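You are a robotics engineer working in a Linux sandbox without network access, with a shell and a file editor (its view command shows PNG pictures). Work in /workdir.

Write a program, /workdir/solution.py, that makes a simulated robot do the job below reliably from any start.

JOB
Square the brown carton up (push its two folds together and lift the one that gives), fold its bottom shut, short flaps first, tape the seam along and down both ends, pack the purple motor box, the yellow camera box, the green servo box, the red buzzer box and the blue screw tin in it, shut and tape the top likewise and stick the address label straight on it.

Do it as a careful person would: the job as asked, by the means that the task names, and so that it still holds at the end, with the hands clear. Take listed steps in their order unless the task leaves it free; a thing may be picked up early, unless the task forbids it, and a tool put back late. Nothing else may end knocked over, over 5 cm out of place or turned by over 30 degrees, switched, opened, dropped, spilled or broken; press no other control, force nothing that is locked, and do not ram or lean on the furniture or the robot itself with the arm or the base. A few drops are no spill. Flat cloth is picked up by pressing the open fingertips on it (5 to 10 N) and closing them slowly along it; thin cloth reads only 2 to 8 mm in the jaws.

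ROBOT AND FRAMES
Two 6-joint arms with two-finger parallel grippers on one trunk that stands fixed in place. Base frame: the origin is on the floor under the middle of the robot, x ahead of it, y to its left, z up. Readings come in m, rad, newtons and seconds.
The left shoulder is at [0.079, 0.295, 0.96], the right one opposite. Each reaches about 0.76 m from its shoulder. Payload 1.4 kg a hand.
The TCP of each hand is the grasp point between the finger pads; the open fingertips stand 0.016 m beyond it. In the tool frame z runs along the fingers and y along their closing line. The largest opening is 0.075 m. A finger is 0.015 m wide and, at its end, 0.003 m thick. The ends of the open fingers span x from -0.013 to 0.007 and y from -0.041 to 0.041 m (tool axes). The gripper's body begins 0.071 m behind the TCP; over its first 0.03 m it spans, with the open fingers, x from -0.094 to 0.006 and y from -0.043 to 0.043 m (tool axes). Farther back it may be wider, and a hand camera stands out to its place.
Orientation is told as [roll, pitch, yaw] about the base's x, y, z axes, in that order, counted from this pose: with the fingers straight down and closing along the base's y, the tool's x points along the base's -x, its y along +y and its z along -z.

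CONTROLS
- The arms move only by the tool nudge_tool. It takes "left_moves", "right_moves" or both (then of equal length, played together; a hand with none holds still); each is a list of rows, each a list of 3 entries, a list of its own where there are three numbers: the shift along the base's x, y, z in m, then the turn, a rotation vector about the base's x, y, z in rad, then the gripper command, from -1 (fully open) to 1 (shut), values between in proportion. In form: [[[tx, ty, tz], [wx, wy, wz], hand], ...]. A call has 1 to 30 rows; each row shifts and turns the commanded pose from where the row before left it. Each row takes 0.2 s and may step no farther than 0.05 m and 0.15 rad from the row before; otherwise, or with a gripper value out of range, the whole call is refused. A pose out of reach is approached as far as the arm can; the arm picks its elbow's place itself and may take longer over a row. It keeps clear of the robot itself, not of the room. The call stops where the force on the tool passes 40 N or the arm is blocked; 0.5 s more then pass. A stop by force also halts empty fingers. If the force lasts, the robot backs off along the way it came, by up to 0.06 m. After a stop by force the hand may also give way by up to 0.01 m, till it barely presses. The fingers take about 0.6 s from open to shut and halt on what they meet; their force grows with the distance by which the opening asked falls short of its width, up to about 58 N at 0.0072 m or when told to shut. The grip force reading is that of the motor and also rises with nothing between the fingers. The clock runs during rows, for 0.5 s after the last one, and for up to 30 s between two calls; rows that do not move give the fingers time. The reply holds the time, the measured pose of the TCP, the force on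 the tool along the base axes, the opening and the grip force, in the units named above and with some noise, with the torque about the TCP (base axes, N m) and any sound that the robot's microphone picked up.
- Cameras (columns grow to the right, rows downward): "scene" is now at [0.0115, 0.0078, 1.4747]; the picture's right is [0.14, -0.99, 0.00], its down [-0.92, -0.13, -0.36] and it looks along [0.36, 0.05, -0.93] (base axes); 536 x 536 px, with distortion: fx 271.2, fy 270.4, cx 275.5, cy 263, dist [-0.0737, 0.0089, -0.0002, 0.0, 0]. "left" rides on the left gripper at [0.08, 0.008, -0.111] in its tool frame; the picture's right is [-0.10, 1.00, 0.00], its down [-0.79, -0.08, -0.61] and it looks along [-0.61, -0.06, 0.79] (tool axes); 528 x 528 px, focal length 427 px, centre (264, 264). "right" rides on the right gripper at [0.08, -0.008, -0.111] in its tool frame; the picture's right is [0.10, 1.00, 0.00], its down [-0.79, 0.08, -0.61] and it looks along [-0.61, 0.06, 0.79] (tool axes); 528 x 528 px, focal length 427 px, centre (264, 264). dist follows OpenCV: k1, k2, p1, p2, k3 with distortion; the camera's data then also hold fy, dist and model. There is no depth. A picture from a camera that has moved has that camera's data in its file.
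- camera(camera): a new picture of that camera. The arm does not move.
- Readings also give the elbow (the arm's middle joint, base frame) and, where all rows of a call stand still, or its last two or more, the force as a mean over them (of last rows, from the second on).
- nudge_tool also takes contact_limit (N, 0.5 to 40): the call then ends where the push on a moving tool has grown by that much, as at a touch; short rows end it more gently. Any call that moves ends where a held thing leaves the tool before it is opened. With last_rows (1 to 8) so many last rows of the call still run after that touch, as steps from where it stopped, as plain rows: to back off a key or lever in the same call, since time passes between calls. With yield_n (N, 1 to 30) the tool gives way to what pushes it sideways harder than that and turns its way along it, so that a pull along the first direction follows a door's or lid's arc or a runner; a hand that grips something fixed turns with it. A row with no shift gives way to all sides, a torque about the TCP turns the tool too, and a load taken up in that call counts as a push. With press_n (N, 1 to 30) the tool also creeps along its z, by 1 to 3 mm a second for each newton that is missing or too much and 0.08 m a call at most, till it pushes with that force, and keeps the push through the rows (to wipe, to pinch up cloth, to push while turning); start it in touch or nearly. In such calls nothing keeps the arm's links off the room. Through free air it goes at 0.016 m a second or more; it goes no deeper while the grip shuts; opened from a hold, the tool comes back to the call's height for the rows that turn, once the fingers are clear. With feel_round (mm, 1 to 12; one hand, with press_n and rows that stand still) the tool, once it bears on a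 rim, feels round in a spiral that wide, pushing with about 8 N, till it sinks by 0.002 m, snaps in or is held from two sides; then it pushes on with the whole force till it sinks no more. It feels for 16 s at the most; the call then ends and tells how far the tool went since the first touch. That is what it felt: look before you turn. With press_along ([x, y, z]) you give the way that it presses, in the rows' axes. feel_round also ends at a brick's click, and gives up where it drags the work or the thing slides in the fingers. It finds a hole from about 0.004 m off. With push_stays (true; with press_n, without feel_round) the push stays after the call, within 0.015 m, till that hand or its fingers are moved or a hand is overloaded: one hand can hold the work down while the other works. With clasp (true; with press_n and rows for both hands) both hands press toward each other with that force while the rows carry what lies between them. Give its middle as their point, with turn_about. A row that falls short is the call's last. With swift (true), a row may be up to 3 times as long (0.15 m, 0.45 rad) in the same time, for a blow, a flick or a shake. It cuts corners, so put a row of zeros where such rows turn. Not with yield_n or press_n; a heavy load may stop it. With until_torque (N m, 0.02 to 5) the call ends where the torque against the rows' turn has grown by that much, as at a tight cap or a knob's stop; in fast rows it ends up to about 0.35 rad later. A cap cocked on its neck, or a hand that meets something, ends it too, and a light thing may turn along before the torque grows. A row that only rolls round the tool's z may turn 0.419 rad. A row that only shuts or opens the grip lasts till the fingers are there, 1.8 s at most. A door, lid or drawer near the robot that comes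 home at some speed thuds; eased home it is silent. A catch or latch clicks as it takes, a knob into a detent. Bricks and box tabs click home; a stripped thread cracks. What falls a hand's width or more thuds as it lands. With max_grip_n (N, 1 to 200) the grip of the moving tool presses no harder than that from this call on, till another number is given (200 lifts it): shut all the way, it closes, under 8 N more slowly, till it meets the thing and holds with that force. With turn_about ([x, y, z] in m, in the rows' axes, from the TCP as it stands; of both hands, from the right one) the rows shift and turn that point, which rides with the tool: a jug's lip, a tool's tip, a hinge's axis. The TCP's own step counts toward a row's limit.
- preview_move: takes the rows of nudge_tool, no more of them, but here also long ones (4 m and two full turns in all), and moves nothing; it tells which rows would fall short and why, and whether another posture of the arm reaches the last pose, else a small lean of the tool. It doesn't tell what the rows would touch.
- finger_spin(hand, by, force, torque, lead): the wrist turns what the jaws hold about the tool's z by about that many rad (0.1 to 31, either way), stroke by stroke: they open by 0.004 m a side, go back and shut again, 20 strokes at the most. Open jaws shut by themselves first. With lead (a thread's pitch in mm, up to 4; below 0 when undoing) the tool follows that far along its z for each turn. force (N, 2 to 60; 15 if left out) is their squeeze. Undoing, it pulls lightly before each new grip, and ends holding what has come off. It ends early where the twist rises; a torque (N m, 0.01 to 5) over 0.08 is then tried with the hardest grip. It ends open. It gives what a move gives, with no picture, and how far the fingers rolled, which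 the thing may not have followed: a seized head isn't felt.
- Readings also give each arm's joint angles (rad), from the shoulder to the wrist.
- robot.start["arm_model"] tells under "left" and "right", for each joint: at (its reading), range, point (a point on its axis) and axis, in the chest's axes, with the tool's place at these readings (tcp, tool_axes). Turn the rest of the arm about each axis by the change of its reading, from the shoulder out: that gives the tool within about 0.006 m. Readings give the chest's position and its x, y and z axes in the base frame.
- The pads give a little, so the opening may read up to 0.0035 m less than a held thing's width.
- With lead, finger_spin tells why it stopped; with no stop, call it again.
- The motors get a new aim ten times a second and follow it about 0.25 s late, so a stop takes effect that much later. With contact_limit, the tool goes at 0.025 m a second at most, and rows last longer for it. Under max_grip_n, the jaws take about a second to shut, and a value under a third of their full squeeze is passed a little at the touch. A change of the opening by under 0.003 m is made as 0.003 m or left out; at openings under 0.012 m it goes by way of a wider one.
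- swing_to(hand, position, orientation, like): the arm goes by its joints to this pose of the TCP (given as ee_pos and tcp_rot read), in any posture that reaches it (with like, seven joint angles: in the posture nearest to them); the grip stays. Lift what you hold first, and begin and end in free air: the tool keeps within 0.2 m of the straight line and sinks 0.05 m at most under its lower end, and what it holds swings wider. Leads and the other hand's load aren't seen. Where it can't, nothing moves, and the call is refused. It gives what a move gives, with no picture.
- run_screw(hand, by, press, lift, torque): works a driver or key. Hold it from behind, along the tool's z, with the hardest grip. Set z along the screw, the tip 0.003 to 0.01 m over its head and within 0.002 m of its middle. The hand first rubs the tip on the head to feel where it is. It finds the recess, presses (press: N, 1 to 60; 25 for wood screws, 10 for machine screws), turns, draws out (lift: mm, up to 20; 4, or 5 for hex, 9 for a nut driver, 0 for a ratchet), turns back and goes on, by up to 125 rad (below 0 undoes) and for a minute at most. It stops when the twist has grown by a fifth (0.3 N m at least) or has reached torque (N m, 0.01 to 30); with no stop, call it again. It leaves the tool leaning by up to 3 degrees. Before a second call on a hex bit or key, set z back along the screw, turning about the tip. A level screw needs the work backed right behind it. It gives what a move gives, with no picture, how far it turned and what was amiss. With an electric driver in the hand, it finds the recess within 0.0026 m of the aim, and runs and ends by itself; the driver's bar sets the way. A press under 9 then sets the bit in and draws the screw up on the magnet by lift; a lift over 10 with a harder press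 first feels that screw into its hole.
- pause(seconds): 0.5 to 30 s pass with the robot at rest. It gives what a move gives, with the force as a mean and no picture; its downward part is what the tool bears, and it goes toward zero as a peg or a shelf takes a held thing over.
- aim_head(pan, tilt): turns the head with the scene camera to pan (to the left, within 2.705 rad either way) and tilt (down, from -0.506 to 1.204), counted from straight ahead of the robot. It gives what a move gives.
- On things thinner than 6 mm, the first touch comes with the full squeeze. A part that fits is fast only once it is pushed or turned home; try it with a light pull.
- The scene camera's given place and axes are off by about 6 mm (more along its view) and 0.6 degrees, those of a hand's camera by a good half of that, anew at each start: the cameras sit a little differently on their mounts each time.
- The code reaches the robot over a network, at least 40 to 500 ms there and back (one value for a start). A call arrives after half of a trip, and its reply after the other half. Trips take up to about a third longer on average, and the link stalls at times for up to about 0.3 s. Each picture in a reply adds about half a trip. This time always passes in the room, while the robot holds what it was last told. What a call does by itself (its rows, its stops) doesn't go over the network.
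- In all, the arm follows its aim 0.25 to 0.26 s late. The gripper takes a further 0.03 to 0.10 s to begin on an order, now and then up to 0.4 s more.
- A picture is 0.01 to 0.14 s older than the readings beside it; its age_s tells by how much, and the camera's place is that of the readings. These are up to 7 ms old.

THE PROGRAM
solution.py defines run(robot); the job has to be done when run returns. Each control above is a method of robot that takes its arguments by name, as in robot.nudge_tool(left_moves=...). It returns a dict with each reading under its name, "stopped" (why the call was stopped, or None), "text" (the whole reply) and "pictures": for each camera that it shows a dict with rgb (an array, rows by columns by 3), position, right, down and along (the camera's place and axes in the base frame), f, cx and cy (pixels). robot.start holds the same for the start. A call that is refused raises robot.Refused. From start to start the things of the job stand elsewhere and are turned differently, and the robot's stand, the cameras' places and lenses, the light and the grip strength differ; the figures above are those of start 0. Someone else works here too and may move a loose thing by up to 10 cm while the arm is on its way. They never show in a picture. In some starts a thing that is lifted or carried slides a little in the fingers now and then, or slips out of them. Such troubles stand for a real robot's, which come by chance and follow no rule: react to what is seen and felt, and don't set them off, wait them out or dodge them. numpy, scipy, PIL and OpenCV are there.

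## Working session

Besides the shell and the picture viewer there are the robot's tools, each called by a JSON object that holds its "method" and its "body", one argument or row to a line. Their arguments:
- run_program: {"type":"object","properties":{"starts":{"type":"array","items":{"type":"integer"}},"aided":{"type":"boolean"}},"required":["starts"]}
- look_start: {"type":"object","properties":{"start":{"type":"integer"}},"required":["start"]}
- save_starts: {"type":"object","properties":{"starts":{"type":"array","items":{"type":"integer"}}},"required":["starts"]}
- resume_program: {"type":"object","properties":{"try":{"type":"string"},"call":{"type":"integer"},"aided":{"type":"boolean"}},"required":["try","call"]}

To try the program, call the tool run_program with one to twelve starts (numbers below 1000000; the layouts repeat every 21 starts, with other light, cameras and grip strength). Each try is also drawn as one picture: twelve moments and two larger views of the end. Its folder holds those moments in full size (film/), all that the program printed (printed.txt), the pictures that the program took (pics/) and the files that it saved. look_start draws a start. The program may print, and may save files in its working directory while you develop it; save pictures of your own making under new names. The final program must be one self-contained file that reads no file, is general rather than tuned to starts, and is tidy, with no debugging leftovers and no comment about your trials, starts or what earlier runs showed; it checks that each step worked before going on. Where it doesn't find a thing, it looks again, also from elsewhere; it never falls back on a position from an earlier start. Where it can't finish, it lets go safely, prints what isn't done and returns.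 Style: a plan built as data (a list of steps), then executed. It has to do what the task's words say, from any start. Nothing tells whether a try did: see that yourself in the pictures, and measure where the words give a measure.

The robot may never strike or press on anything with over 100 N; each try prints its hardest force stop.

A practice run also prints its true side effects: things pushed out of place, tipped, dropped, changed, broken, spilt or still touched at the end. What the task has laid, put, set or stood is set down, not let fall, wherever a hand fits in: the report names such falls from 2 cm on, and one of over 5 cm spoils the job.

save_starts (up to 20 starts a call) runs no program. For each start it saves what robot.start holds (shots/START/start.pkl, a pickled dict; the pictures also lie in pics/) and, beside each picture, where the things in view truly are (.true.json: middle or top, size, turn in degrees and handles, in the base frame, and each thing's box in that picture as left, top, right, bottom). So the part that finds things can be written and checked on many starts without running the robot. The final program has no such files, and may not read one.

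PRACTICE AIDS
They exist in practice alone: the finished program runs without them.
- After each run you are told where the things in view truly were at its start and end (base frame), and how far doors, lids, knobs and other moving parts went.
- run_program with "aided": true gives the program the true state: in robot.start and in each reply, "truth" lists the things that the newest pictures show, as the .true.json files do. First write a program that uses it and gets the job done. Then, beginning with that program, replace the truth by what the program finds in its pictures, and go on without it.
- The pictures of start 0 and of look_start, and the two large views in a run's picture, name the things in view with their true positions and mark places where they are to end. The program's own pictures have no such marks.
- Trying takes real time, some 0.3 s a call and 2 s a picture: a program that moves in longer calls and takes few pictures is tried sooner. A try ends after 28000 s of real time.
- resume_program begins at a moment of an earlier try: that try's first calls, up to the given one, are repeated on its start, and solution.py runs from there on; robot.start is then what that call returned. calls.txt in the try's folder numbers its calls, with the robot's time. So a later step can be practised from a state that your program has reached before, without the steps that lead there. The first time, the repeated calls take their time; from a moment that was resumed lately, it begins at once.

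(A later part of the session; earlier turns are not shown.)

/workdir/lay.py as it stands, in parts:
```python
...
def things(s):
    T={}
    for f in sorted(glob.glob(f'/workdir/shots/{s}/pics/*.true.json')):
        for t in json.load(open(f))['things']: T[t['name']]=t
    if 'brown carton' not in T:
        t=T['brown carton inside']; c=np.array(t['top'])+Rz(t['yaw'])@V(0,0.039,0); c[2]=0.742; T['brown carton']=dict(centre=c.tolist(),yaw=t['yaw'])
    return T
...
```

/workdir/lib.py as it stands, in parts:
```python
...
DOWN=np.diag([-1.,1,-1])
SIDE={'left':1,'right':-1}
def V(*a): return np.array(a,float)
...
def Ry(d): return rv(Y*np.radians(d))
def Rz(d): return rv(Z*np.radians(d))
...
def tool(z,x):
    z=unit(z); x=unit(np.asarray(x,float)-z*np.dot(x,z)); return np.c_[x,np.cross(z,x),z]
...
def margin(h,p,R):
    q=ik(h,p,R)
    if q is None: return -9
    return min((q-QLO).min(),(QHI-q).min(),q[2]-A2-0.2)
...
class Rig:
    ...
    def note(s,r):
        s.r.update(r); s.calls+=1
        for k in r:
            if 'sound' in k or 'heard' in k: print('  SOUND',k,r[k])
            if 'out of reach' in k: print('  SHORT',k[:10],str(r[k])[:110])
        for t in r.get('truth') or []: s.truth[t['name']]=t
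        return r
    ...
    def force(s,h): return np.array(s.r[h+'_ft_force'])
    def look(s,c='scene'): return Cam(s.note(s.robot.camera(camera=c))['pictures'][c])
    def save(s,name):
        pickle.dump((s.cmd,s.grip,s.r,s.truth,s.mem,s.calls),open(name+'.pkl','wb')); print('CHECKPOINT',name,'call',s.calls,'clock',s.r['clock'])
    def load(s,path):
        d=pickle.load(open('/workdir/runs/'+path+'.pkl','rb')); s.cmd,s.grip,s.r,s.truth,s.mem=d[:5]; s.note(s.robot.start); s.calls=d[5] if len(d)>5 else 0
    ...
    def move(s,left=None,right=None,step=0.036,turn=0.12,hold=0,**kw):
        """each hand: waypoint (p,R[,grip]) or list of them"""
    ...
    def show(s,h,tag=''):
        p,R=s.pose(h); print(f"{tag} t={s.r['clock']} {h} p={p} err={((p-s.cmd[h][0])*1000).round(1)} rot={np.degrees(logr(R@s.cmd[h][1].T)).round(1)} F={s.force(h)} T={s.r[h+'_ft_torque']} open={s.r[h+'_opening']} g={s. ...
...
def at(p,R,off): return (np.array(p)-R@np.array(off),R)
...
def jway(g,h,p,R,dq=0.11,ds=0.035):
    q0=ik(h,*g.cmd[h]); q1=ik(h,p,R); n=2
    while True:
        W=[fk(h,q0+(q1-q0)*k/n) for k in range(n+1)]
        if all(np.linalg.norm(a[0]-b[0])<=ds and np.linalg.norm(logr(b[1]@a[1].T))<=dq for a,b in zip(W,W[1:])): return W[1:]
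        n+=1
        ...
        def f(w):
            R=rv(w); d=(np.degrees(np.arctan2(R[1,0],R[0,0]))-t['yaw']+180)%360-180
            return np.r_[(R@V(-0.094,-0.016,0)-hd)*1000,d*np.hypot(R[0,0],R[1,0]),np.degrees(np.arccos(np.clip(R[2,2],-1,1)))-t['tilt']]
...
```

View /workdir/v/a.png

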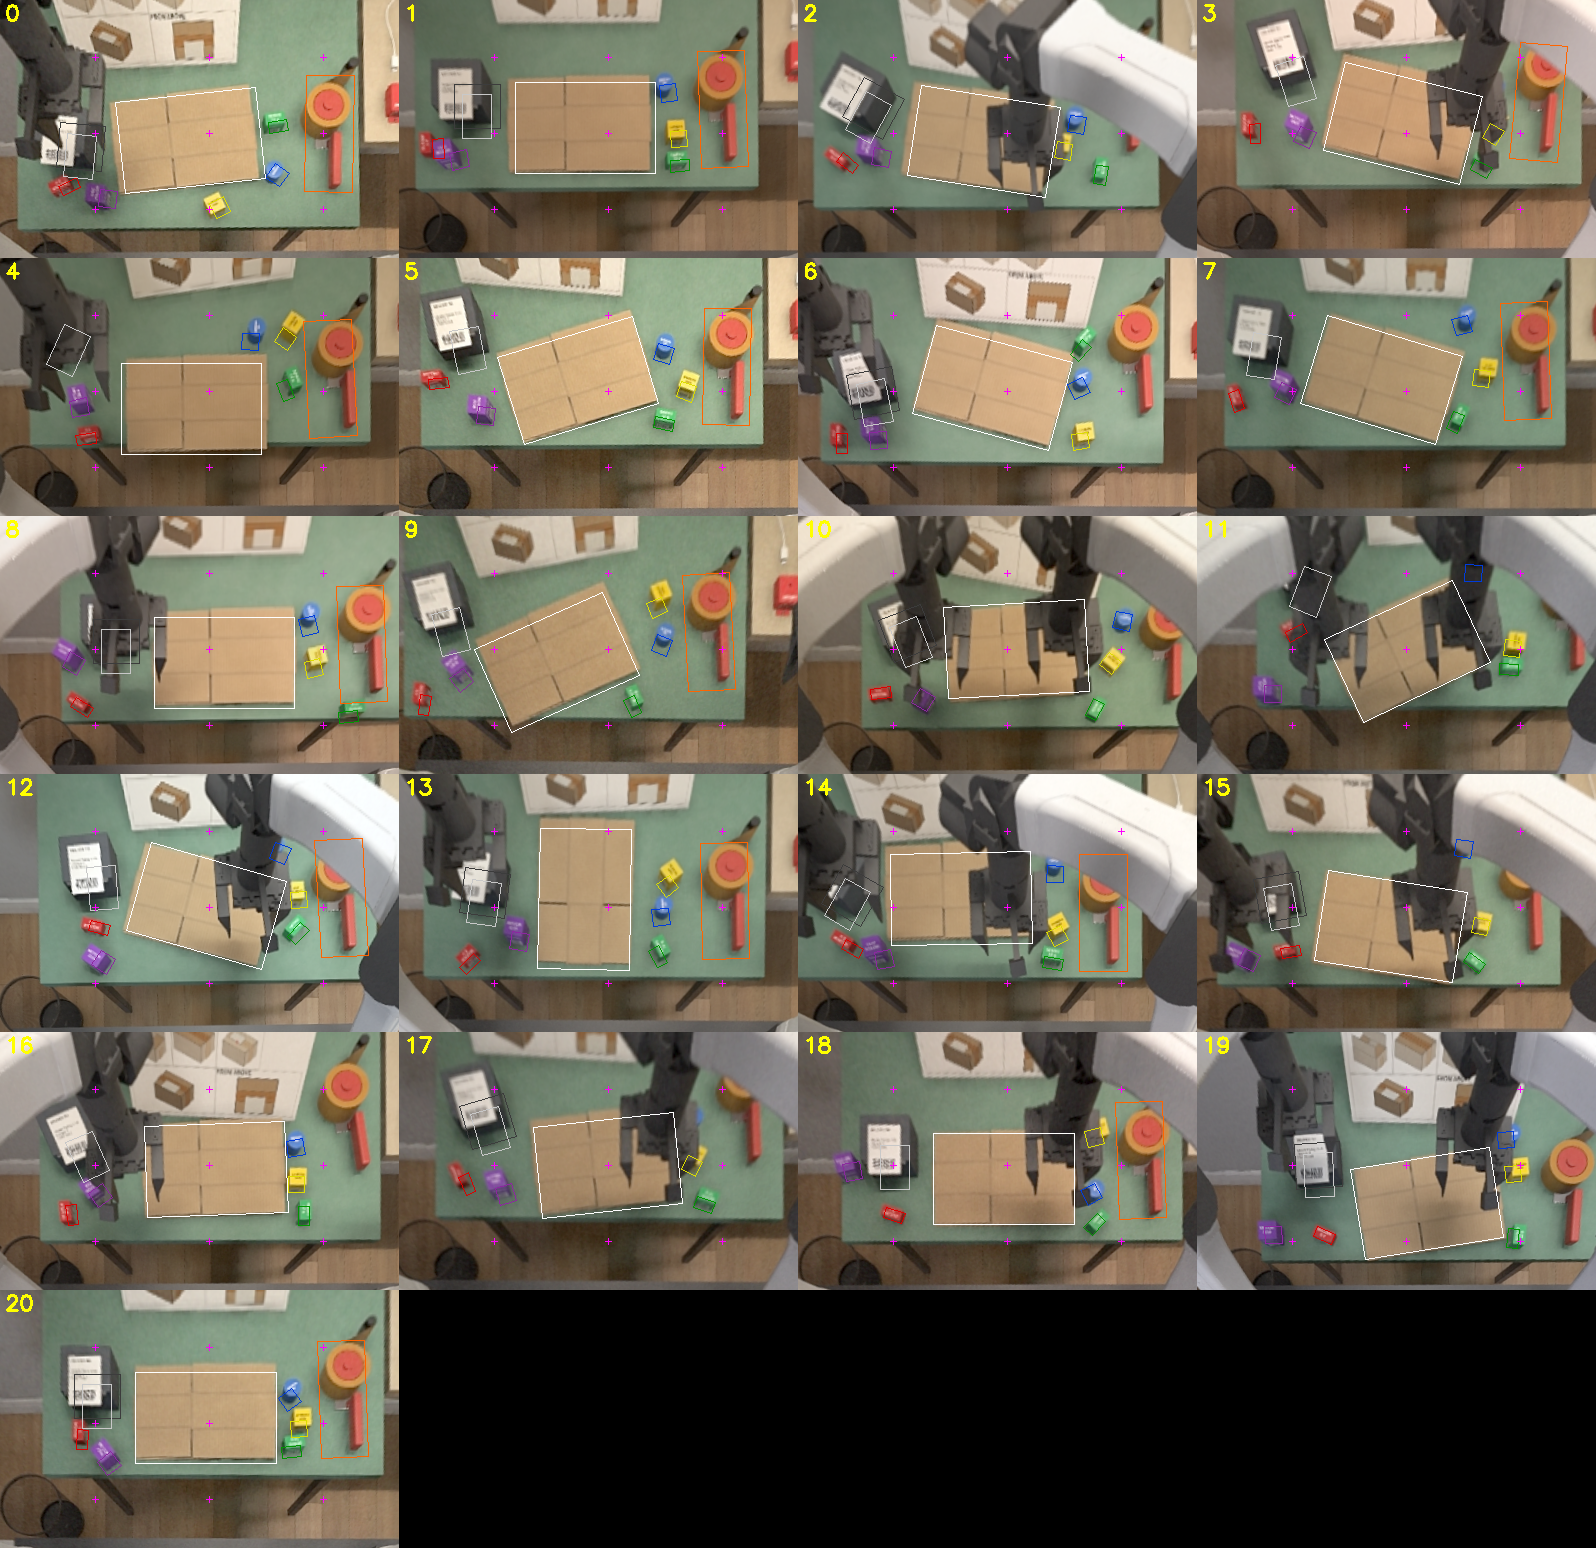

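```bash
cd /workdir && cat > t5.py <<'EOF'
from lib import *
def claspR(h,beta,th,flip,yaw=0):
    n=-SIDE[h]*Y; d=Ry(th)@X; b=np.radians(beta)
    return Rz(yaw)@tool(np.cos(b)*n+np.sin(b)*d,flip*(np.sin(b)*n-np.cos(b)*d))
if __name__=='__main__':
  for beta in (15,25,35,45):
    for flip in (1,-1):
      for c in ((0.42,0.05),(0.5,0.05),(0.56,0.0),(0.5,0.12)):
        out=[]
        for h in SIDE:
            row=[]
            for th in (-45,-20,0,30,60,90,110,135):
                R=claspR(h,beta,th,flip); p=V(c[0],c[1]+SIDE[h]*0.11,0.87)-0.016*R[:,2]
                row.append(margin(h,p,R))
            out.append(' '.join('%5.2f'%m for m in row))
        print(beta,flip,c,' | '.join(out))
EOF
python3 t5.py
```

```text
15 1 (0.42, 0.05) -1.29 -0.77 -0.07  0.13  0.19  0.26  0.28 -0.05 | -0.63 -0.33 -0.06  0.30  0.12 -0.03 -0.09 -0.08
15 1 (0.5, 0.05) -0.89 -0.40  0.12  0.14  0.19  0.25  0.03 -0.37 | -0.37 -0.06  0.21  0.32  0.17  0.06  0.02  0.05
15 1 (0.56, 0.0) -0.34  0.04  0.23  0.23  0.23  0.23  0.11 -9.00 | -0.34  0.04  0.23  0.23  0.23  0.23  0.11 -9.00
15 1 (0.5, 0.12) -1.34 -1.23 -2.14  0.10  0.18 -0.15 -0.38 -0.68 | -0.17  0.06  0.25  0.21 -0.06 -0.33 -0.51 -0.74
15 -1 (0.42, 0.05) -1.42 -1.02 -0.40  0.16  0.19  0.23  0.17 -0.28 | -0.84 -0.63 -0.36  0.22  0.39  0.30  0.23  0.15
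15 -1 (0.5, 0.05) -1.05 -0.64 -0.09  0.17  0.20  0.23 -0.12 -9.00 | -0.57 -0.34 -0.07  0.42  0.36  0.28  0.22  0.11
15 -1 (0.56, 0.0) -0.54 -0.24  0.11  0.28  0.26  0.23 -9.00 -9.00 | -0.54 -0.24  0.11  0.28  0.26  0.23 -9.00 -9.00
15 -1 (0.5, 0.12) -1.63 -1.60 -2.67 -0.78 -0.48 -0.21 -9.00 -9.00 | -0.38 -0.21  0.00  0.44  0.50  0.37  0.29  0.17
25 1 (0.42, 0.05) -1.21 -0.74 -0.18  0.29  0.35  0.42  0.35 -0.07 | -0.82 -0.50 -0.18  0.34  0.21  0.13  0.13  0.19
25 1 (0.5, 0.05) -0.86 -0.41  0.09  0.31  0.36  0.41  0.09 -0.47 | -0.55 -0.22  0.10  0.36  0.25  0.19  0.19 -0.02
25 1 (0.56, 0.0) -0.45 -0.09  0.29  0.41  0.41  0.40 -9.00 -9.00 | -0.45 -0.09  0.29  0.41  0.41  0.40 -9.00 -9.00
25 1 (0.5, 0.12) -1.12 -0.69  0.13  0.21  0.34  0.12 -0.25 -9.00 | -0.38 -0.11  0.15  0.26  0.05 -0.11 -0.17 -0.17
25 -1 (0.42, 0.05) -1.32 -1.01 -0.54  0.37  0.39  0.40  0.26 -0.30 | -0.97 -0.77 -0.45  0.30  0.60  0.47  0.38  0.21
25 -1 (0.5, 0.05) -1.00 -0.66 -0.19  0.38  0.39  0.40 -0.06 -9.00 | -0.70 -0.47 -0.15  0.53  0.56  0.45  0.37 -9.00
25 -1 (0.56, 0.0) -0.61 -0.34  0.03  0.50  0.46  0.41 -9.00 -9.00 | -0.61 -0.34  0.03  0.50  0.46  0.41 -9.00 -9.00
25 -1 (0.5, 0.12) -1.29 -0.91 -0.16  0.06  0.01  0.10 -0.52 -9.00 | -0.53 -0.33 -0.05  0.52  0.69  0.52  0.41 -9.00
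35 1 (0.42, 0.05) -1.23 -0.82 -0.31  0.48  0.53  0.58  0.34 -0.13 | -0.96 -0.65 -0.29  0.34  0.23  0.18  0.19  0.15
35 1 (0.5, 0.05) -0.89 -0.49 -0.02  0.50  0.54  0.57  0.07 -9.00 | -0.68 -0.35 -0.00  0.37  0.27  0.23  0.24 -9.00
35 1 (0.56, 0.0) -0.55 -0.20  0.18  0.46  0.44  0.43 -9.00 -9.00 | -0.55 -0.20  0.18  0.46  0.44  0.43 -9.00 -9.00
35 1 (0.5, 0.12) -1.05 -0.61  0.03  0.36  0.49  0.27 -0.20 -9.00 | -0.53 -0.25  0.06  0.28  0.10 -0.00 -0.02 -9.00
35 -1 (0.42, 0.05) -1.32 -1.08 -0.66  0.28  0.57  0.57  0.26 -0.37 | -1.05 -0.86 -0.51  0.36  0.68  0.64  0.54 -0.08
35 -1 (0.5, 0.05) -1.01 -0.72 -0.28  0.53  0.55  0.55 -0.10 -9.00 | -0.78 -0.55 -0.20  0.58  0.77  0.62  0.26 -9.00
35 -1 (0.56, 0.0) -0.67 -0.42 -0.04  0.61  0.66  0.48 -9.00 -9.00 | -0.67 -0.42 -0.04  0.61  0.66  0.48 -9.00 -9.00
35 -1 (0.5, 0.12) -1.18 -0.84 -0.27  0.30  0.25  0.27 -9.00 -9.00 | -0.61 -0.41 -0.09  0.60  0.89  0.68  0.29 -9.00
45 1 (0.42, 0.05) -1.27 -0.92 -0.44  0.44  0.57  0.57  0.31 -0.21 | -1.07 -0.77 -0.39  0.33  0.22  0.18  0.21 -0.03
45 1 (0.5, 0.05) -0.94 -0.58 -0.12  0.53  0.55  0.55  0.02 -9.00 | -0.78 -0.47 -0.09  0.36  0.26  0.24  0.25 -9.00
45 1 (0.56, 0.0) -0.63 -0.31  0.09  0.44  0.41  0.40 -9.00 -9.00 | -0.63 -0.31  0.09  0.44  0.41  0.40 -9.00 -9.00
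45 1 (0.5, 0.12) -1.04 -0.65 -0.08  0.55  0.66  0.35 -0.20 -9.00 | -0.64 -0.36 -0.01  0.27  0.11  0.04  0.05 -9.00
45 -1 (0.42, 0.05) -1.33 -1.15 -0.76  0.22  0.66  0.65  0.23 -0.50 | -1.09 -0.90 -0.53  0.36  0.73  0.82  0.46 -9.00
45 -1 (0.5, 0.05) -1.02 -0.78 -0.35  0.55  0.62  0.54 -0.21 -9.00 | -0.82 -0.61 -0.23  0.64  0.87  0.73 -9.00 -9.00
45 -1 (0.56, 0.0) -0.71 -0.48 -0.09  0.63  0.73  0.36 -9.00 -9.00 | -0.71 -0.48 -0.09  0.63  0.73  0.36 -9.00 -9.00
45 -1 (0.5, 0.12) -1.14 -0.86 -0.36  0.42  0.39  0.34 -9.00 -9.00 | -0.66 -0.45 -0.09  0.69  1.00  0.74 -9.00 -9.00
```

```bash
cd /workdir && python3 -c "
import pickle
d=pickle.load(open('runs/025_start4/a.pkl','rb'))
for t in d[2]['truth']:
    if 'carton' in t['name']: print({k:v for k,v in t.items() if k not in('box','moves','shut_open')})
print(d[0],d[1])
"
```

```text
{'name': 'brown carton', 'centre': [0.469, 0.135, 0.742], 'size': [0.22, 0.091, 0.004], 'yaw': -89.0, 'tilt': 0, 'foot_top_z': [0.74, 0.744]}
{'name': 'brown carton inside', 'top': [0.43, 0.135, 0.819], 'size': [0.208, 0.138], 'yaw': -89.0}
{'name': 'brown carton front bottom flap', 'centre': [0.386, 0.134, 0.742], 'handles': [[0.355, 0.169, 0.742]], 'axis': [-0.01, 1.0, 0.0], 'pivot': [0.424, 0.135, 0.742], 'now': -0.1}
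{'name': 'brown carton right bottom flap', 'centre': [0.391, 0.024, 0.819], 'handles': [[0.361, 0.023, 0.795]], 'axis': [0.0, -0.02, -1.0], 'pivot': [0.429, 0.025, 0.819], 'now': -0.0}
{'name': 'brown carton right wall', 'centre': [0.471, 0.025, 0.819], 'axis': [-1.0, -0.01, 0.0], 'pivot': [0.471, 0.025, 0.744], 'now': 91.3}
{'name': 'brown carton back bottom flap', 'centre': [0.385, 0.138, 0.895], 'handles': [[0.356, 0.102, 0.895]], 'axis': [0.01, -1.0, 0.0], 'pivot': [0.424, 0.138, 0.895], 'now': 0.0}
{'name': 'brown carton right top flap', 'centre': [0.551, 0.026, 0.819], 'handles': [[0.581, 0.027, 0.819]], 'axis': [0.0, 0.02, 1.0], 'pivot': [0.513, 0.026, 0.819], 'now': -0.0}
{'name': 'brown carton left bottom flap', 'centre': [0.388, 0.248, 0.819], 'handles': [[0.358, 0.248, 0.843]], 'axis': [0.0, 0.02, 1.0], 'pivot': [0.426, 0.248, 0.819], 'now': 0.0}
{'name': 'brown carton back wall', 'centre': [0.469, 0.139, 0.895], 'axis': [-1.0, -0.01, 0.0], 'pivot': [0.471, 0.029, 0.893], 'now': 88.7}
{'name': 'brown carton left wall', 'centre': [0.468, 0.249, 0.819], 'axis': [-1.0, -0.01, 0.0], 'pivot': [0.468, 0.249, 0.894], 'now': 91.3}
{'left': (array([0.33208133, 0.1094705 , 0.75612506]), array([[-7.23984736e-18,  8.19152044e-01,  5.73576436e-01],
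       [ 1.00000000e+00, -6.39267079e-18, -2.66565708e-18],
       [-7.40257072e-19,  5.73576436e-01, -8.19152044e-01]])), 'right': (array([ 0.4233    , -0.02396018,  0.88138407]), array([[-1.00000000e+00,  3.46648122e-19,  1.22757456e-19],
       [-3.31919867e-19,  7.07106781e-01,  7.07106781e-01],
       [-1.58314608e-19,  7.07106781e-01, -7.07106781e-01]]))} {'left': 1, 'right': 1}
```

```bash
cd /workdir && cat >> lib.py <<'EOF'
def carton_true(T):
    """carton frame (x to left wall, y front->back, z bottom->top) from truth list"""
    A=[];B=[]; W={'front':(-Y*0.0765,X),'back':(Y*0.0765,-X),'left':(X*0.112,Y),'right':(-X*0.112,-Y)}
    for t in T:
        n=t['name'].split()
        if n[0]!='brown' or len(n)<4 or n[2] not in W: continue
        c,ax=W[n[2]]
        if n[3]=='wall': a=c; b=t['centre']; ax=-Z
        else:
            s=-1 if n[3]=='bottom' else 1; a=c+Z*s*(0.045 if n[2] in('front','back') else 0.042); b=t['pivot']; ax=-s*ax
        for k in (-0.06,0.06): A.append(a+k*ax); B.append(np.array(b)+k*np.array(t['axis']))
    if len(A)<4: return None
    A=np.array(A);B=np.array(B); R=Rot.align_vectors(B-B.mean(0),A-A.mean(0))[0].as_matrix()
    return B.mean(0)-R@A.mean(0),R
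def state(g,cam='scene'):
    g.look(cam); T=g.r['truth']; f=carton_true(T)
    s=' '.join(f"{''.join(w[0] for w in t['name'][13:].split()[:2]).upper()}={t['now']:.0f}" for t in sorted(T,key=lambda t:t['name'][-9:]) if 'now' in t)
    if f is None: return s
    g.mem['carton']=f
    return f"c={f[0].round(3)} ex={f[1][:,0].round(2)} ez={f[1][:,2].round(2)} "+s
EOF
cat > solution.py <<'EOF'
import sys; sys.path.insert(0,'/workdir')
from lib import *
def pinchR(psi,pitch,s=1):
    p=np.radians(pitch); return Rz(psi)@tool(V(np.sin(p),0,-np.cos(p)),s*Y)
def tumble(P,psi,al,pitch,s):
    B=P+Rz(psi)@Ry(al)@V(-0.163,0,0.155); R=pinchR(psi,pitch,s); return B-0.058*R[:,2],R
def plan(s):
    P0=V(0.587,0.136,0.74); psi=40; P1=V(0.51,0.05,0.74)-Rz(psi)@X*0.078
    W=[tumble(P0,0,0,65,s),tumble(P0,0,20,60,s),tumble((P0+P1)/2,psi/2,22,55,s),tumble(P1,psi,25,55,s)]
    W+=[tumble(P1,psi,a,np.interp(a,[25,60,90],[55,20,25]),s) for a in range(35,91,11)]
    return W
if __name__=='__main__':
    for s in (1,-1):
        print([(p.round(2),round(margin('right',p,R),2)) for p,R in plan(s)])
def run(robot):
    g=Rig(robot); g.load('025_start4/a'); s=-1
    p,R=g.cmd['left']
    g.move(left=[(p+V(-0.03,0,0.02),None),(p+V(-0.06,0.1,0.1),None)]); g.move(left=jway(g,'left',V(0.3,0.42,0.98),DOWN))
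    W=plan(s); p,R=W[0]
    g.move(right=(g.cmd['right'][0]+V(0,-0.05,0.05),None,-0.6)); 
    g.move(right=jway(g,'right',p-0.05*R[:,2]-Z*0.015,R),hold=1); g.show('right'); g.look('right')
    g.move(right=(p-Z*0.018,R),step=0.015,hold=1); g.look('right')
    g.move(right=[(p-Z*0.018,R,0.2),(p-Z*0.009,R,0.6),(p,R,1)],hold=4); g.show('right'); print(state(g))
    g.save('a')
    for w in W[1:]:
        g.move(right=w,step=0.015,turn=0.06); print(state(g))
    g.show('right')
    p,R=g.cmd['right']
    g.move(right=[(p+Rz(40)@X*0.01,R,0.3),(p+Rz(40)@X*0.02,R,-0.3)],hold=2)
    g.move(right=(p+Z*0.06,R)); print(state(g))
    g.save('b')
EOF
python3 solution.py
```

```text
[(array([0.37, 0.14, 0.92]), np.float64(-0.31)), (array([0.44, 0.14, 0.97]), np.float64(-0.21)), (array([0.39, 0.02, 0.98]), np.float64(0.2)), (array([ 0.35, -0.08,  0.98]), np.float64(0.57)), (array([ 0.38, -0.06,  1.  ]), np.float64(0.65)), (array([ 0.42, -0.02,  1.01]), np.float64(0.64)), (array([0.46, 0.01, 1.01]), np.float64(0.35)), (array([0.5 , 0.04, 1.  ]), -9), (array([0.53, 0.06, 0.98]), -9), (array([0.55, 0.08, 0.96]), -9)]
[(array([0.37, 0.14, 0.92]), np.float64(0.5)), (array([0.44, 0.14, 0.97]), np.float64(0.4)), (array([0.39, 0.02, 0.98]), np.float64(0.93)), (array([ 0.35, -0.08,  0.98]), np.float64(0.54)), (array([ 0.38, -0.06,  1.  ]), np.float64(0.54)), (array([ 0.42, -0.02,  1.01]), np.float64(0.54)), (array([0.46, 0.01, 1.01]), np.float64(0.37)), (array([0.5 , 0.04, 1.  ]), -9), (array([0.53, 0.06, 0.98]), -9), (array([0.55, 0.08, 0.96]), -9)]
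```

```bash
cd /workdir && cat > solution.py <<'EOF'
import sys; sys.path.insert(0,'/workdir')
from lib import *
from t5 import claspR
OFF=V(0.007,0,0.016)
def both(Q,th,gap,yaw=0,beta=35):
    return {h:at(Q+Rz(yaw)@Y*SIDE[h]*(0.1135+gap),claspR(h,beta,th,1,yaw),OFF) for h in SIDE}
Q0=V(0.445,0.137,0.825); Q1=V(0.47,0.06,0.885)
def plan():
    return [both(Q0+Z*0.02,20,-0.012),both(V(0.46,0.08,0.87),25,-0.012)]+[both(V(0.47,0.06,np.interp(k,[0,3,6],[0.88,0.93,0.91])),25+k*13.3,-0.012) for k in range(1,7)]+[both(Q1,105,-0.012)]
if __name__=='__main__':
    for w in [both(Q0,20,0.02)]+plan(): print([round(margin(h,*w[h]),2) for h in SIDE])
def run(robot):
    g=Rig(robot); g.load('025_start4/a')
    p,R=g.cmd['left']
    g.move(left=[(p+V(-0.03,0,0.02),None),(p+V(-0.06,0.1,0.1),None),(V(0.33,0.36,0.92),None)])
    w=both(Q0+Z*0.07,20,0.05)
    g.move(right=(g.cmd['right'][0]+V(0,-0.04,0.02),None))
    g.move(**{h:jway(g,h,*w[h]) for h in SIDE})
    g.move(**both(Q0,20,0.02),hold=1); print(state(g)); g.look('left'); g.look('right')
    g.save('a')
    g.move(**both(Q0,20,-0.012),step=0.006,hold=2); g.show('left'); g.show('right'); print(state(g))
    for w in plan():
        g.move(**w,step=0.015,turn=0.06); print(state(g))
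    g.show('left'); g.show('right')
    g.move(**both(Q1,105,0.03),step=0.01); print(state(g))
    g.save('b')
EOF
python3 solution.py
```

```text
[np.float64(0.21), np.float64(0.13)]
[np.float64(0.27), np.float64(0.22)]
[np.float64(0.42), np.float64(0.33)]
[np.float64(0.49), np.float64(0.3)]
[np.float64(0.51), np.float64(0.25)]
[np.float64(0.54), np.float64(0.2)]
[np.float64(0.56), np.float64(0.17)]
[np.float64(0.47), np.float64(0.16)]
[np.float64(0.2), np.float64(0.16)]
[np.float64(0.26), np.float64(0.16)]
```

{"method": "resume_program", "body": {
  "try": "025_start4",
  "call": 67,
  "aided": true
}}

```text
start 4: the program ran to its end; ended at 115 s after 29 calls; force stops 0; side effects: pc carton back is still touched; picture: runs/031_start4/film.png
truly, at the start (base frame, m): brown carton middle [0.453, 0.122, 0.742], turned -90.0 degrees; purple motor box middle [0.457, 0.342, 0.764], turned 11.0 degrees; brown carton inside top [0.414, 0.122, 0.818], turned -90.0 degrees; yellow camera box middle [0.638, -0.199, 0.758], turned -35.0 degrees; green servo box middle [0.503, -0.2, 0.757], turned -158.0 degrees; red buzzer box middle [0.374, 0.324, 0.753], turned 97.0 degrees; blue screw tin middle [0.631, -0.108, 0.756], turned -2.0 degrees; address label middle [0.608, 0.371, 0.815], turned -114.0 degrees; brown carton left bottom flap middle [0.373, 0.157, 0.748], turned to 0.0 degrees (shut 90.0, open 0.0); brown carton front bottom flap middle [0.37, 0.122, 0.742], turned to 0.0 degrees (shut 90.0, open 0.0); brown carton left wall middle [0.453, 0.157, 0.748], turned to 2.0 degrees (shut 90.0, open 0.0); brown carton left top flap middle [0.533, 0.158, 0.748], turned to 0.0 degrees (shut 90.0, open 0.0); red tape gun middle [0.534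, -0.318, 0.769], turned 3.0 degrees; brown carton front top flap middle [0.537, 0.122, 0.742], turned to 0.0 degrees (shut 90.0, open 0.0); brown carton back bottom flap middle [0.37, -0.028, 0.751], turned to 0.0 degrees (shut 90.0, open 0.0); brown carton back wall middle [0.454, -0.028, 0.751], turned to 178.0 degrees (shut 90.0, open 0.0)
truly, at the end (base frame, m): brown carton middle [0.487, 0.172, 0.742], turned -78.0 degrees; purple motor box middle [0.46, 0.32, 0.764], turned 12.0 degrees; yellow camera box middle [0.638, -0.199, 0.758], turned -35.0 degrees; green servo box middle [0.503, -0.2, 0.757], turned -158.0 degrees; red buzzer box middle [0.374, 0.324, 0.753], turned 97.0 degrees; blue screw tin middle [0.631, -0.108, 0.756], turned -2.0 degrees; address label middle [0.608, 0.371, 0.815], turned -114.0 degrees; brown carton left wall middle [0.471, 0.252, 0.813], turned to 65.9 degrees (shut 90.0, open 0.0); brown carton back wall middle [0.499, 0.112, 0.882], turned to 114.2 degrees (shut 90.0, open 0.0); brown carton left top flap middle [0.549, 0.267, 0.813], turned to 1.3 degrees (shut 90.0, open 0.0); brown carton left bottom flap middle [0.392, 0.236, 0.813], turned to 0.0 degrees (shut 90.0, open 0.0); brown carton back top flap middle [0.581, 0.129, 0.883], turned to -1.0 degrees (shut 90.0, open 0.0); brown carton back bottom flap middle [0.417, 0.096, 0.882], turned to 0.0 degrees (shut 90.0, open 0.0); brown carton right bottom flap middle [0.437, 0.017, 0.811], turned to 0.0 degrees (shut 90.0, open 0.0); brown carton right wall middle [0.515, 0.033, 0.811], turned to 65.9 degrees (shut 90.0, open 0.0); brown carton front top flap middle [0.569, 0.189, 0.742], turned to 0.8 degrees (shut 90.0, open 0.0)
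truly, parts that move: brown carton left bottom flap turns from 90 (shut) to 0 (open) degrees: 0 at the start, 0 to 0.1 on the way, 0 at the end; brown carton front bottom flap turns from 90 (shut) to 0 (open) degrees: 0 at the start, -0.1 to 0.4 on the way, 0.4 at the end; brown carton left wall turns from 90 (shut) to 0 (open) degrees: 2 at the start, 2 to 135 on the way, 65.9 at the end; brown carton left top flap turns from 90 (shut) to 0 (open) degrees: 0 at the start, 0 to 4.2 on the way, 1.3 at the end; brown carton front top flap turns from 90 (shut) to 0 (open) degrees: 0 at the start, 0 to 0.8 on the way, 0.8 at the end; brown carton back bottom flap turns from 90 (shut) to 0 (open) degrees: 0 at the start, 0 to 0 on the way, 0 at the end; brown carton back wall turns from 90 (shut) to 0 (open) degrees: 178 at the start, 45 to 178 on the way, 114.2 at the end; brown carton right bottom flap turns from 90 (shut) to 0 (open) degrees: -0 at the start, -0 to -0 on the way, 0 at the end
c=[0.468 0.136 0.819] ex=[-0.02  1.   -0.  ] ez=[ 1.    0.02 -0.  ] LT=1 RT=-0 BT=-1 BW=89 RW=91 LW=91 RB=-0 LB=0 BB=0 FB=-0
CHECKPOINT a call 74 clock 97.5
 t=100.0 left p=[0.4422 0.2561 0.8267] err=[0.4 0.5 0.5] rot=[ 0.1 -1.2  0.7] F=[-0.5  4.1  4.2] T=[0.13, 0.05, -0.05] open=0.0 g=38.6
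 t=100.0 right p=[0.4453 0.0149 0.8251] err=[ 3.5 -3.5 -1.1] rot=[-0.4 -0.4 -1. ] F=[-1.6 -3.4  2.3] T=[-0.01, -0.09, -0.02] open=0.0 g=42.4
c=[0.474 0.127 0.825] ex=[-0.03  1.    0.04] ez=[ 1.    0.03 -0.03] LT=1 RT=-0 BT=-1 BW=115 RW=65 LW=65 RB=-0 LB=0 FB=0 BB=0
c=[0.478 0.127 0.84 ] ex=[-0.06  1.    0.03] ez=[ 0.99  0.06 -0.14] LT=1 RT=-0 BT=-1 BW=116 RW=64 LW=64 RB=-0 LB=0 FB=0 BB=0
c=[0.501 0.076 0.859] ex=[-0.16  0.99  0.04] ez=[ 0.93  0.16 -0.34] LT=1 RT=-0 BW=119 RW=61 LW=61 RB=-0 LB=0 BB=0 FB=0
c=[0.495 0.075 0.831] ex=[-0.22  0.97 -0.03] ez=[ 0.97  0.22 -0.02] LT=1 RT=-0 BT=-1 BW=120 RW=60 LW=60 RB=-0 LB=0 BB=0
c=[0.491 0.094 0.814] ex=[-0.19  0.98  0.08] ez=[ 0.98  0.19 -0.  ] LT=1 BT=-1 RT=-0 BW=108 RW=72 LW=72 RB=-0 LB=0 BB=0
c=[0.49  0.096 0.815] ex=[-0.18  0.98  0.09] ez=[ 0.98  0.18 -0.  ] BT=-1 LT=1 RT=-0 BW=108 RW=72 LW=72 RB=-0 BB=0 LB=0 FB=0
c=[0.49  0.096 0.815] ex=[-0.18  0.98  0.09] ez=[ 0.98  0.18 -0.  ] BT=-1 LT=1 RT=-0 BW=108 RW=72 LW=72 RB=-0 BB=0 LB=0 FB=0
c=[0.49  0.096 0.815] ex=[-0.18  0.98  0.09] ez=[ 0.98  0.18 -0.  ] LT=1 BT=-1 RT=-0 BW=108 RW=72 LW=72 RB=-0 LB=0 BB=0 FB=0
c=[0.49  0.096 0.815] ex=[-0.18  0.98  0.09] ez=[ 0.98  0.18 -0.  ] LT=1 BT=-1 RT=-0 BW=108 RW=72 LW=72 RB=-0 LB=0 BB=0 FB=0
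c=[0.492 0.091 0.813] ex=[-0.19  0.98  0.08] ez=[ 0.98  0.19 -0.  ] LT=1 BT=-1 RT=-0 BW=110 RW=70 LW=70 RB=0 LB=0 BB=0
 t=113.1 left p=[0.471  0.1751 0.9015] err=[ 0.1 -3.5 13.2] rot=[-2.2  0.1  1.5] F=[-1.3 -0.5  5.7] T=[0.06, 0.07, 0.02] open=0.0 g=38.4
 t=113.1 right p=[ 0.4695 -0.0598  0.8911] err=[-1.4 -1.2  2.8] rot=[-0.5  0.5  0. ] F=[-2.4 -0.9  4. ] T=[-0.08, 0.08, -0.03] open=0.0 g=42.1
c=[0.494 0.137 0.81 ] ex=[-0.18  0.98  0.12] ez=[ 0.98  0.19 -0.02] LT=1 BT=-1 BW=113 RW=67 LW=67 LB=0 BB=0 RB=0 FB=0
CHECKPOINT b call 96 clock 114.8
```

```bash
cd /workdir
cat > solution.py <<'EOF'
import sys; sys.path.insert(0,'/workdir')
from lib import *
def pinchR(psi,pitch,s=1):
    p=np.radians(pitch); return Rz(psi)@tool(V(np.sin(p),0,-np.cos(p)),s*Y)
def tumble(P,psi,al,pitch,s):
    B=P+Rz(psi)@Ry(al)@V(-0.163,0,0.155); R=pinchR(psi,pitch,s); return B-0.058*R[:,2],R
def plan(s):
    P0=V(0.587,0.136,0.74); psi=0; P1=V(0.47,0.07,0.74)-Rz(psi)@X*0.078
    W=[tumble(P0,0,0,65,s),tumble(P0,0,20,55,s),tumble((P0+P1)/2,psi/2,22,50,s),tumble(P1+X*0.03,psi,28,45,s),tumble(P1,psi,36,40,s)]
    W+=[tumble(P1,psi,a,np.interp(a,[25,60,90],[45,20,35]),s) for a in range(46,91,11)]
    return W
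if __name__=='__main__':
  for h in SIDE:
    for s in (1,-1):
        print(h,s,[float(round(margin(h,p,R),2)) for p,R in plan(s)])
def run(robot):
    g=Rig(robot); g.load('025_start4/a'); s=1; h='left'
    p,R=g.cmd['left']
    g.move(left=[(p+V(-0.03,0,0.02),None),(p+V(-0.05,0.0,0.12),None,-0.6)],right=(g.cmd['right'][0]+V(0,-0.15,0.08),None))
    W=plan(s); p,R=W[0]
    g.move(left=jway(g,h,p-0.05*R[:,2]-Z*0.015,R),hold=1); g.show(h); g.look(h)
    g.move(left=(p-Z*0.018,R),step=0.015,hold=1); g.look(h)
    g.move(left=[(p-Z*0.018,R,0.2),(p-Z*0.009,R,0.6),(p,R,1)],hold=4); g.show(h); print(state(g))
    g.save('a')
    for w in W[1:]:
        g.move(left=w,step=0.015,turn=0.06); print(state(g))
    g.show(h)
    p,R=g.cmd[h]
    g.move(left=[(p+X*0.01,R,0.3),(p+X*0.025,R,-0.3)],hold=2)
    g.move(left=(p+Z*0.06,R)); print(state(g))
    g.save('b')
EOF
python3 solution.py
```

```text
left 1 [0.46, 0.88, 0.85, 0.79, 0.67, 0.51, 0.34, 0.4, 0.6, 0.83]
left -1 [0.18, 0.21, -0.05, -0.29, -0.28, -0.15, -0.05, 0.0, 0.05, 0.09]
right 1 [-0.31, -0.26, -0.46, -0.56, -0.55, -0.42, -0.32, -0.26, -0.2, -0.15]
right -1 [0.5, 0.16, 0.59, 0.5, 0.38, 0.1, -9.0, -9.0, -9.0, -9.0]
```

{"method": "resume_program", "body": {
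  "try": "025_start4",
  "call": 67,
  "aided": true
}}

```text
start 4: the program ran to its end; ended at 111 s after 28 calls; force stops 0; side effects: none; picture: runs/032_start4/film.png
truly, at the start (base frame, m): brown carton middle [0.453, 0.122, 0.742], turned -90.0 degrees; purple motor box middle [0.457, 0.342, 0.764], turned 11.0 degrees; brown carton inside top [0.414, 0.122, 0.818], turned -90.0 degrees; yellow camera box middle [0.638, -0.199, 0.758], turned -35.0 degrees; green servo box middle [0.503, -0.2, 0.757], turned -158.0 degrees; red buzzer box middle [0.374, 0.324, 0.753], turned 97.0 degrees; blue screw tin middle [0.631, -0.108, 0.756], turned -2.0 degrees; address label middle [0.608, 0.371, 0.815], turned -114.0 degrees; brown carton left bottom flap middle [0.373, 0.157, 0.748], turned to 0.0 degrees (shut 90.0, open 0.0); brown carton front bottom flap middle [0.37, 0.122, 0.742], turned to 0.0 degrees (shut 90.0, open 0.0); brown carton left wall middle [0.453, 0.157, 0.748], turned to 2.0 degrees (shut 90.0, open 0.0); brown carton left top flap middle [0.533, 0.158, 0.748], turned to 0.0 degrees (shut 90.0, open 0.0); red tape gun middle [0.534, -0.318, 0.769], turned 3.0 degrees; brown carton front top flap middle [0.537, 0.122, 0.742], turned to 0.0 degrees (shut 90.0, open 0.0); brown carton back bottom flap middle [0.37, -0.028, 0.751], turned to 0.0 degrees (shut 90.0, open 0.0); brown carton back wall middle [0.454, -0.028, 0.751], turned to 178.0 degrees (shut 90.0, open 0.0)
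truly, at the end (base frame, m): brown carton middle [0.38, 0.098, 0.861], turned -88.0 degrees; purple motor box middle [0.457, 0.342, 0.764], turned 11.0 degrees; brown carton inside top [0.457, 0.101, 0.901], turned -88.0 degrees; yellow camera box middle [0.638, -0.199, 0.758], turned -35.0 degrees; green servo box middle [0.503, -0.2, 0.757], turned -158.0 degrees; red buzzer box middle [0.374, 0.324, 0.753], turned 97.0 degrees; blue screw tin middle [0.631, -0.108, 0.756], turned -2.0 degrees; brown carton back bottom flap middle [0.524, 0.069, 0.945], turned to 10.8 degrees (shut 90.0, open 0.0); brown carton right bottom flap middle [0.46, -0.029, 0.941], turned to -1.1 degrees (shut 90.0, open 0.0); brown carton back wall middle [0.531, 0.069, 0.861], turned to 103.6 degrees (shut 90.0, open 0.0); brown carton front bottom flap middle [0.381, 0.098, 0.945], turned to 0.1 degrees (shut 90.0, open 0.0); brown carton left bottom flap middle [0.452, 0.195, 0.941], turned to 0.0 degrees (shut 90.0, open 0.0); brown carton right wall middle [0.46, -0.028, 0.861], turned to 76.4 degrees (shut 90.0, open 0.0); brown carton left wall middle [0.452, 0.195, 0.861], turned to 76.4 degrees (shut 90.0, open 0.0); brown carton back top flap middle [0.531, 0.069, 0.778], turned to 0.4 degrees (shut 90.0, open 0.0); brown carton right top flap middle [0.46, -0.028, 0.782], turned to -0.0 degrees (shut 90.0, open 0.0)
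truly, parts that move: brown carton left bottom flap turns from 90 (shut) to 0 (open) degrees: 0 at the start, 0 to 0 on the way, 0 at the end; brown carton front bottom flap turns from 90 (shut) to 0 (open) degrees: 0 at the start, -0.1 to 0.1 on the way, 0.1 at the end; brown carton left wall turns from 90 (shut) to 0 (open) degrees: 2 at the start, 2 to 91.3 on the way, 76.4 at the end; brown carton left top flap turns from 90 (shut) to 0 (open) degrees: 0 at the start, 0 to 1.3 on the way, 1.3 at the end; brown carton front top flap turns from 90 (shut) to 0 (open) degrees: 0 at the start, 0 to 1.4 on the way, 1.4 at the end; brown carton back bottom flap turns from 90 (shut) to 0 (open) degrees: 0 at the start, -18.6 to 30.3 on the way, 10.8 at the end; brown carton back wall turns from 90 (shut) to 0 (open) degrees: 178 at the start, 88.7 to 178 on the way, 103.6 at the end; brown carton right bottom flap turns from 90 (shut) to 0 (open) degrees: -0 at the start, -4.9 to -0 on the way, -1.1 at the end
 t=90.5 left p=[0.3236 0.1344 0.9208] err=[-2.5 -1.6 -4.8] rot=[-0.2  1.6 -0.8] F=[ 0.9 -3.5 -1.3] T=[0.0, 0.1, -0.07] open=0.0604 g=0.1
 t=94.5 left p=[0.3733 0.134  0.9261] err=[ 1.9 -2.   6.6] rot=[-1.2 -1.4  0.5] F=[ 0.2 -1.6 -2.4] T=[0.01, -0.41, -0.01] open=0.0032 g=24.1
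c=[0.464 0.135 0.821] ex=[-0.02  1.    0.  ] ez=[ 1.    0.02 -0.06] BT=-1 LT=1 BW=90 RW=90 LW=90 BB=-19 LB=0 RB=-0 FB=0
CHECKPOINT a call 74 clock 94.5
c=[0.494 0.134 0.857] ex=[-0.01  1.    0.01] ez=[ 0.91  0.01 -0.4 ] BT=-1 LT=1 RT=-0 BW=91 RW=89 LW=89 BB=-11 LB=0 RB=-0 FB=0
c=[0.403 0.111 0.859] ex=[0.03 1.   0.05] ez=[ 0.9  -0.01 -0.44] BT=-1 RT=-0 BW=102 RW=78 LW=78 BB=-13 RB=-0 LB=0 FB=0
c=[0.345 0.081 0.869] ex=[0.04 1.   0.05] ez=[ 0.83 -0.   -0.56] BT=-1 RT=-0 BW=102 RW=78 LW=78 BB=-10 RB=-0 LB=0 FB=0
c=[0.33  0.083 0.878] ex=[0.03 1.   0.05] ez=[ 0.73  0.02 -0.68] BT=-1 RT=-0 LT=1 FT=1 BW=102 RW=78 LW=78 BB=-7 RB=-0 LB=0 FB=0
c=[0.351 0.082 0.887] ex=[0.03 1.   0.04] ez=[ 0.58  0.01 -0.81] BT=-1 BW=102 RW=78 LW=78 BB=-7 RB=-0 LB=0 FB=0
c=[0.384 0.082 0.89 ] ex=[0.03 1.   0.03] ez=[ 0.47  0.02 -0.88] BT=-1 RT=-0 BW=102 RW=78 LW=78 BB=-7 RB=-0 LB=0 FB=0
c=[0.41  0.083 0.882] ex=[0.05 1.   0.03] ez=[ 0.38  0.01 -0.93] BT=-1 RT=-0 BW=102 RW=78 LW=78 BB=-1 RB=-0 LB=0 FB=0
c=[0.435 0.082 0.873] ex=[0.07 1.   0.01] ez=[ 0.19 -0.01 -0.98] BT=-1 RT=-0 BW=105 RW=75 LW=75 BB=14 RB=-1 LB=0 FB=0
c=[0.461 0.083 0.861] ex=[ 0.06  1.   -0.01] ez=[ 0.01 -0.01 -1.  ] BT=1 RT=-0 BW=104 RW=76 LW=76 BB=30 RB=-5 FB=0 LB=0
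 t=108.3 left p=[0.5098 0.0697 0.9542] err=[-3.9 -0.3  3.7] rot=[-1.   0.7  0.2] F=[-1.5  0.2  6.5] T=[-0.24, 0.48, -0.08] open=0.0032 g=23.9
c=[0.456 0.081 0.861] ex=[ 0.03  1.   -0.01] ez=[ 0.01 -0.01 -1.  ] BT=0 RT=-0 BW=104 RW=76 LW=76 BB=11 RB=-1 FB=0 LB=0
CHECKPOINT b call 95 clock 110.8
```

```bash
cd /workdir && ls runs/032_start4/pics | grep png | tr '\n' ' '; python3 - <<'EOF'
import cv2,glob,numpy as np
F=sorted(glob.glob('/workdir/runs/032_start4/pics/*scene.png'))
ims=[cv2.resize(cv2.imread(f)[110:330,130:400],None,fx=1.8,fy=1.8,interpolation=cv2.INTER_CUBIC) for f in F[1:][::2]]
print(len(ims))
cv2.imwrite('/workdir/v/a.png',np.vstack([np.hstack(ims[:3]),np.hstack(ims[3:6])]))
EOF
```

```text
081_scene.png 084_left.png 087_left.png 089_scene.png 091_scene.png 093_scene.png 095_scene.png 097_scene.png 099_scene.png 101_scene.png 103_scene.png 105_scene.png 107_scene.png 110_scene.png 6
```

View /workdir/v/a.png

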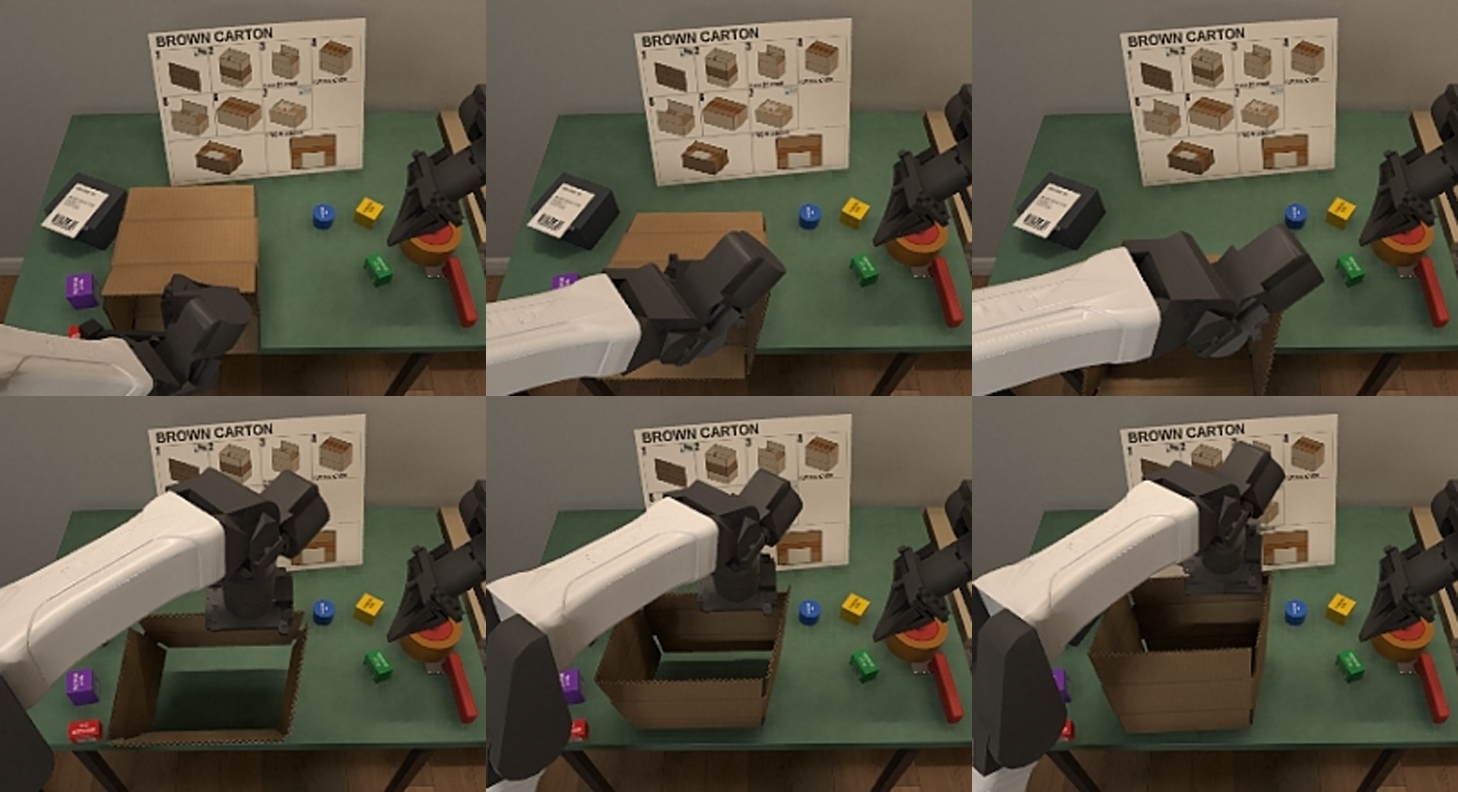

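```bash
cd /workdir
cat > solution.py <<'EOF'
import sys; sys.path.insert(0,'/workdir')
from lib import *
H={'left':(V(0.452,0.195,0.903),Rz(-12)@Y),'right':(V(0.46,-0.028,0.903),Rz(-12)@-Y)}
def fold(h,a,r=0.058,gap=0.002):
    c,n=H[h]; n=n; a=np.radians(a); d=-np.sin(a)*n+np.cos(a)*Z; o=np.cos(a)*n+np.sin(a)*Z
    R=tool(-Z*np.cos(0.65)-n*np.sin(0.65)+X*0.15,n)
    return at(c+r*d+gap*o,R,V(-0.002,0,0.016))
if __name__=='__main__':
  for h in SIDE: print(h,[float(round(margin(h,*fold(h,a)),2)) for a in range(-20,135,20)])
def run(robot):
    g=Rig(robot); g.load('032_start4/b')
    g.move(left=(g.cmd['left'][0]+V(-0.05,0.15,0.03),None,1),right=(None,None,1))
    g.move(**{h:jway(g,h,fold(h,0,gap=0.04)[0]+Z*0.04,fold(h,0)[1]) for h in SIDE})
    g.move(**{h:fold(h,0,gap=0.02) for h in SIDE}); print(state(g))
    def go(A,**kw): g.move(**{h:[fold(h,a) for a in A] for h in SIDE},step=0.01,**kw); print(A[-1],g.force('left'),g.force('right'),state(g),g.r['clock'])
    go([0,15,30]); go([45,60]); go([75,90]); g.look('left'); g.look('right')
    g.save('a')
    go([75,60,45,30,15]); go([30,45,60,75,90]); g.note(robot.pause(seconds=30)); go([75,60,45,30,15])
    go([30,45,60,75,90,105,120,130]); g.look('left'); g.look('right');  go([115,100,85,70,55])
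    go([70,85,100,115,130]);  g.note(robot.pause(seconds=15)); go([115,100,85,70,55])
    g.save('b')
EOF
python3 solution.py
```

```text
left [0.26, 0.29, 0.35, 0.42, 0.49, 0.51, 0.51, 0.49]
right [0.88, 0.87, 0.87, 0.9, 0.94, 1.0, 1.07, 1.14]
```

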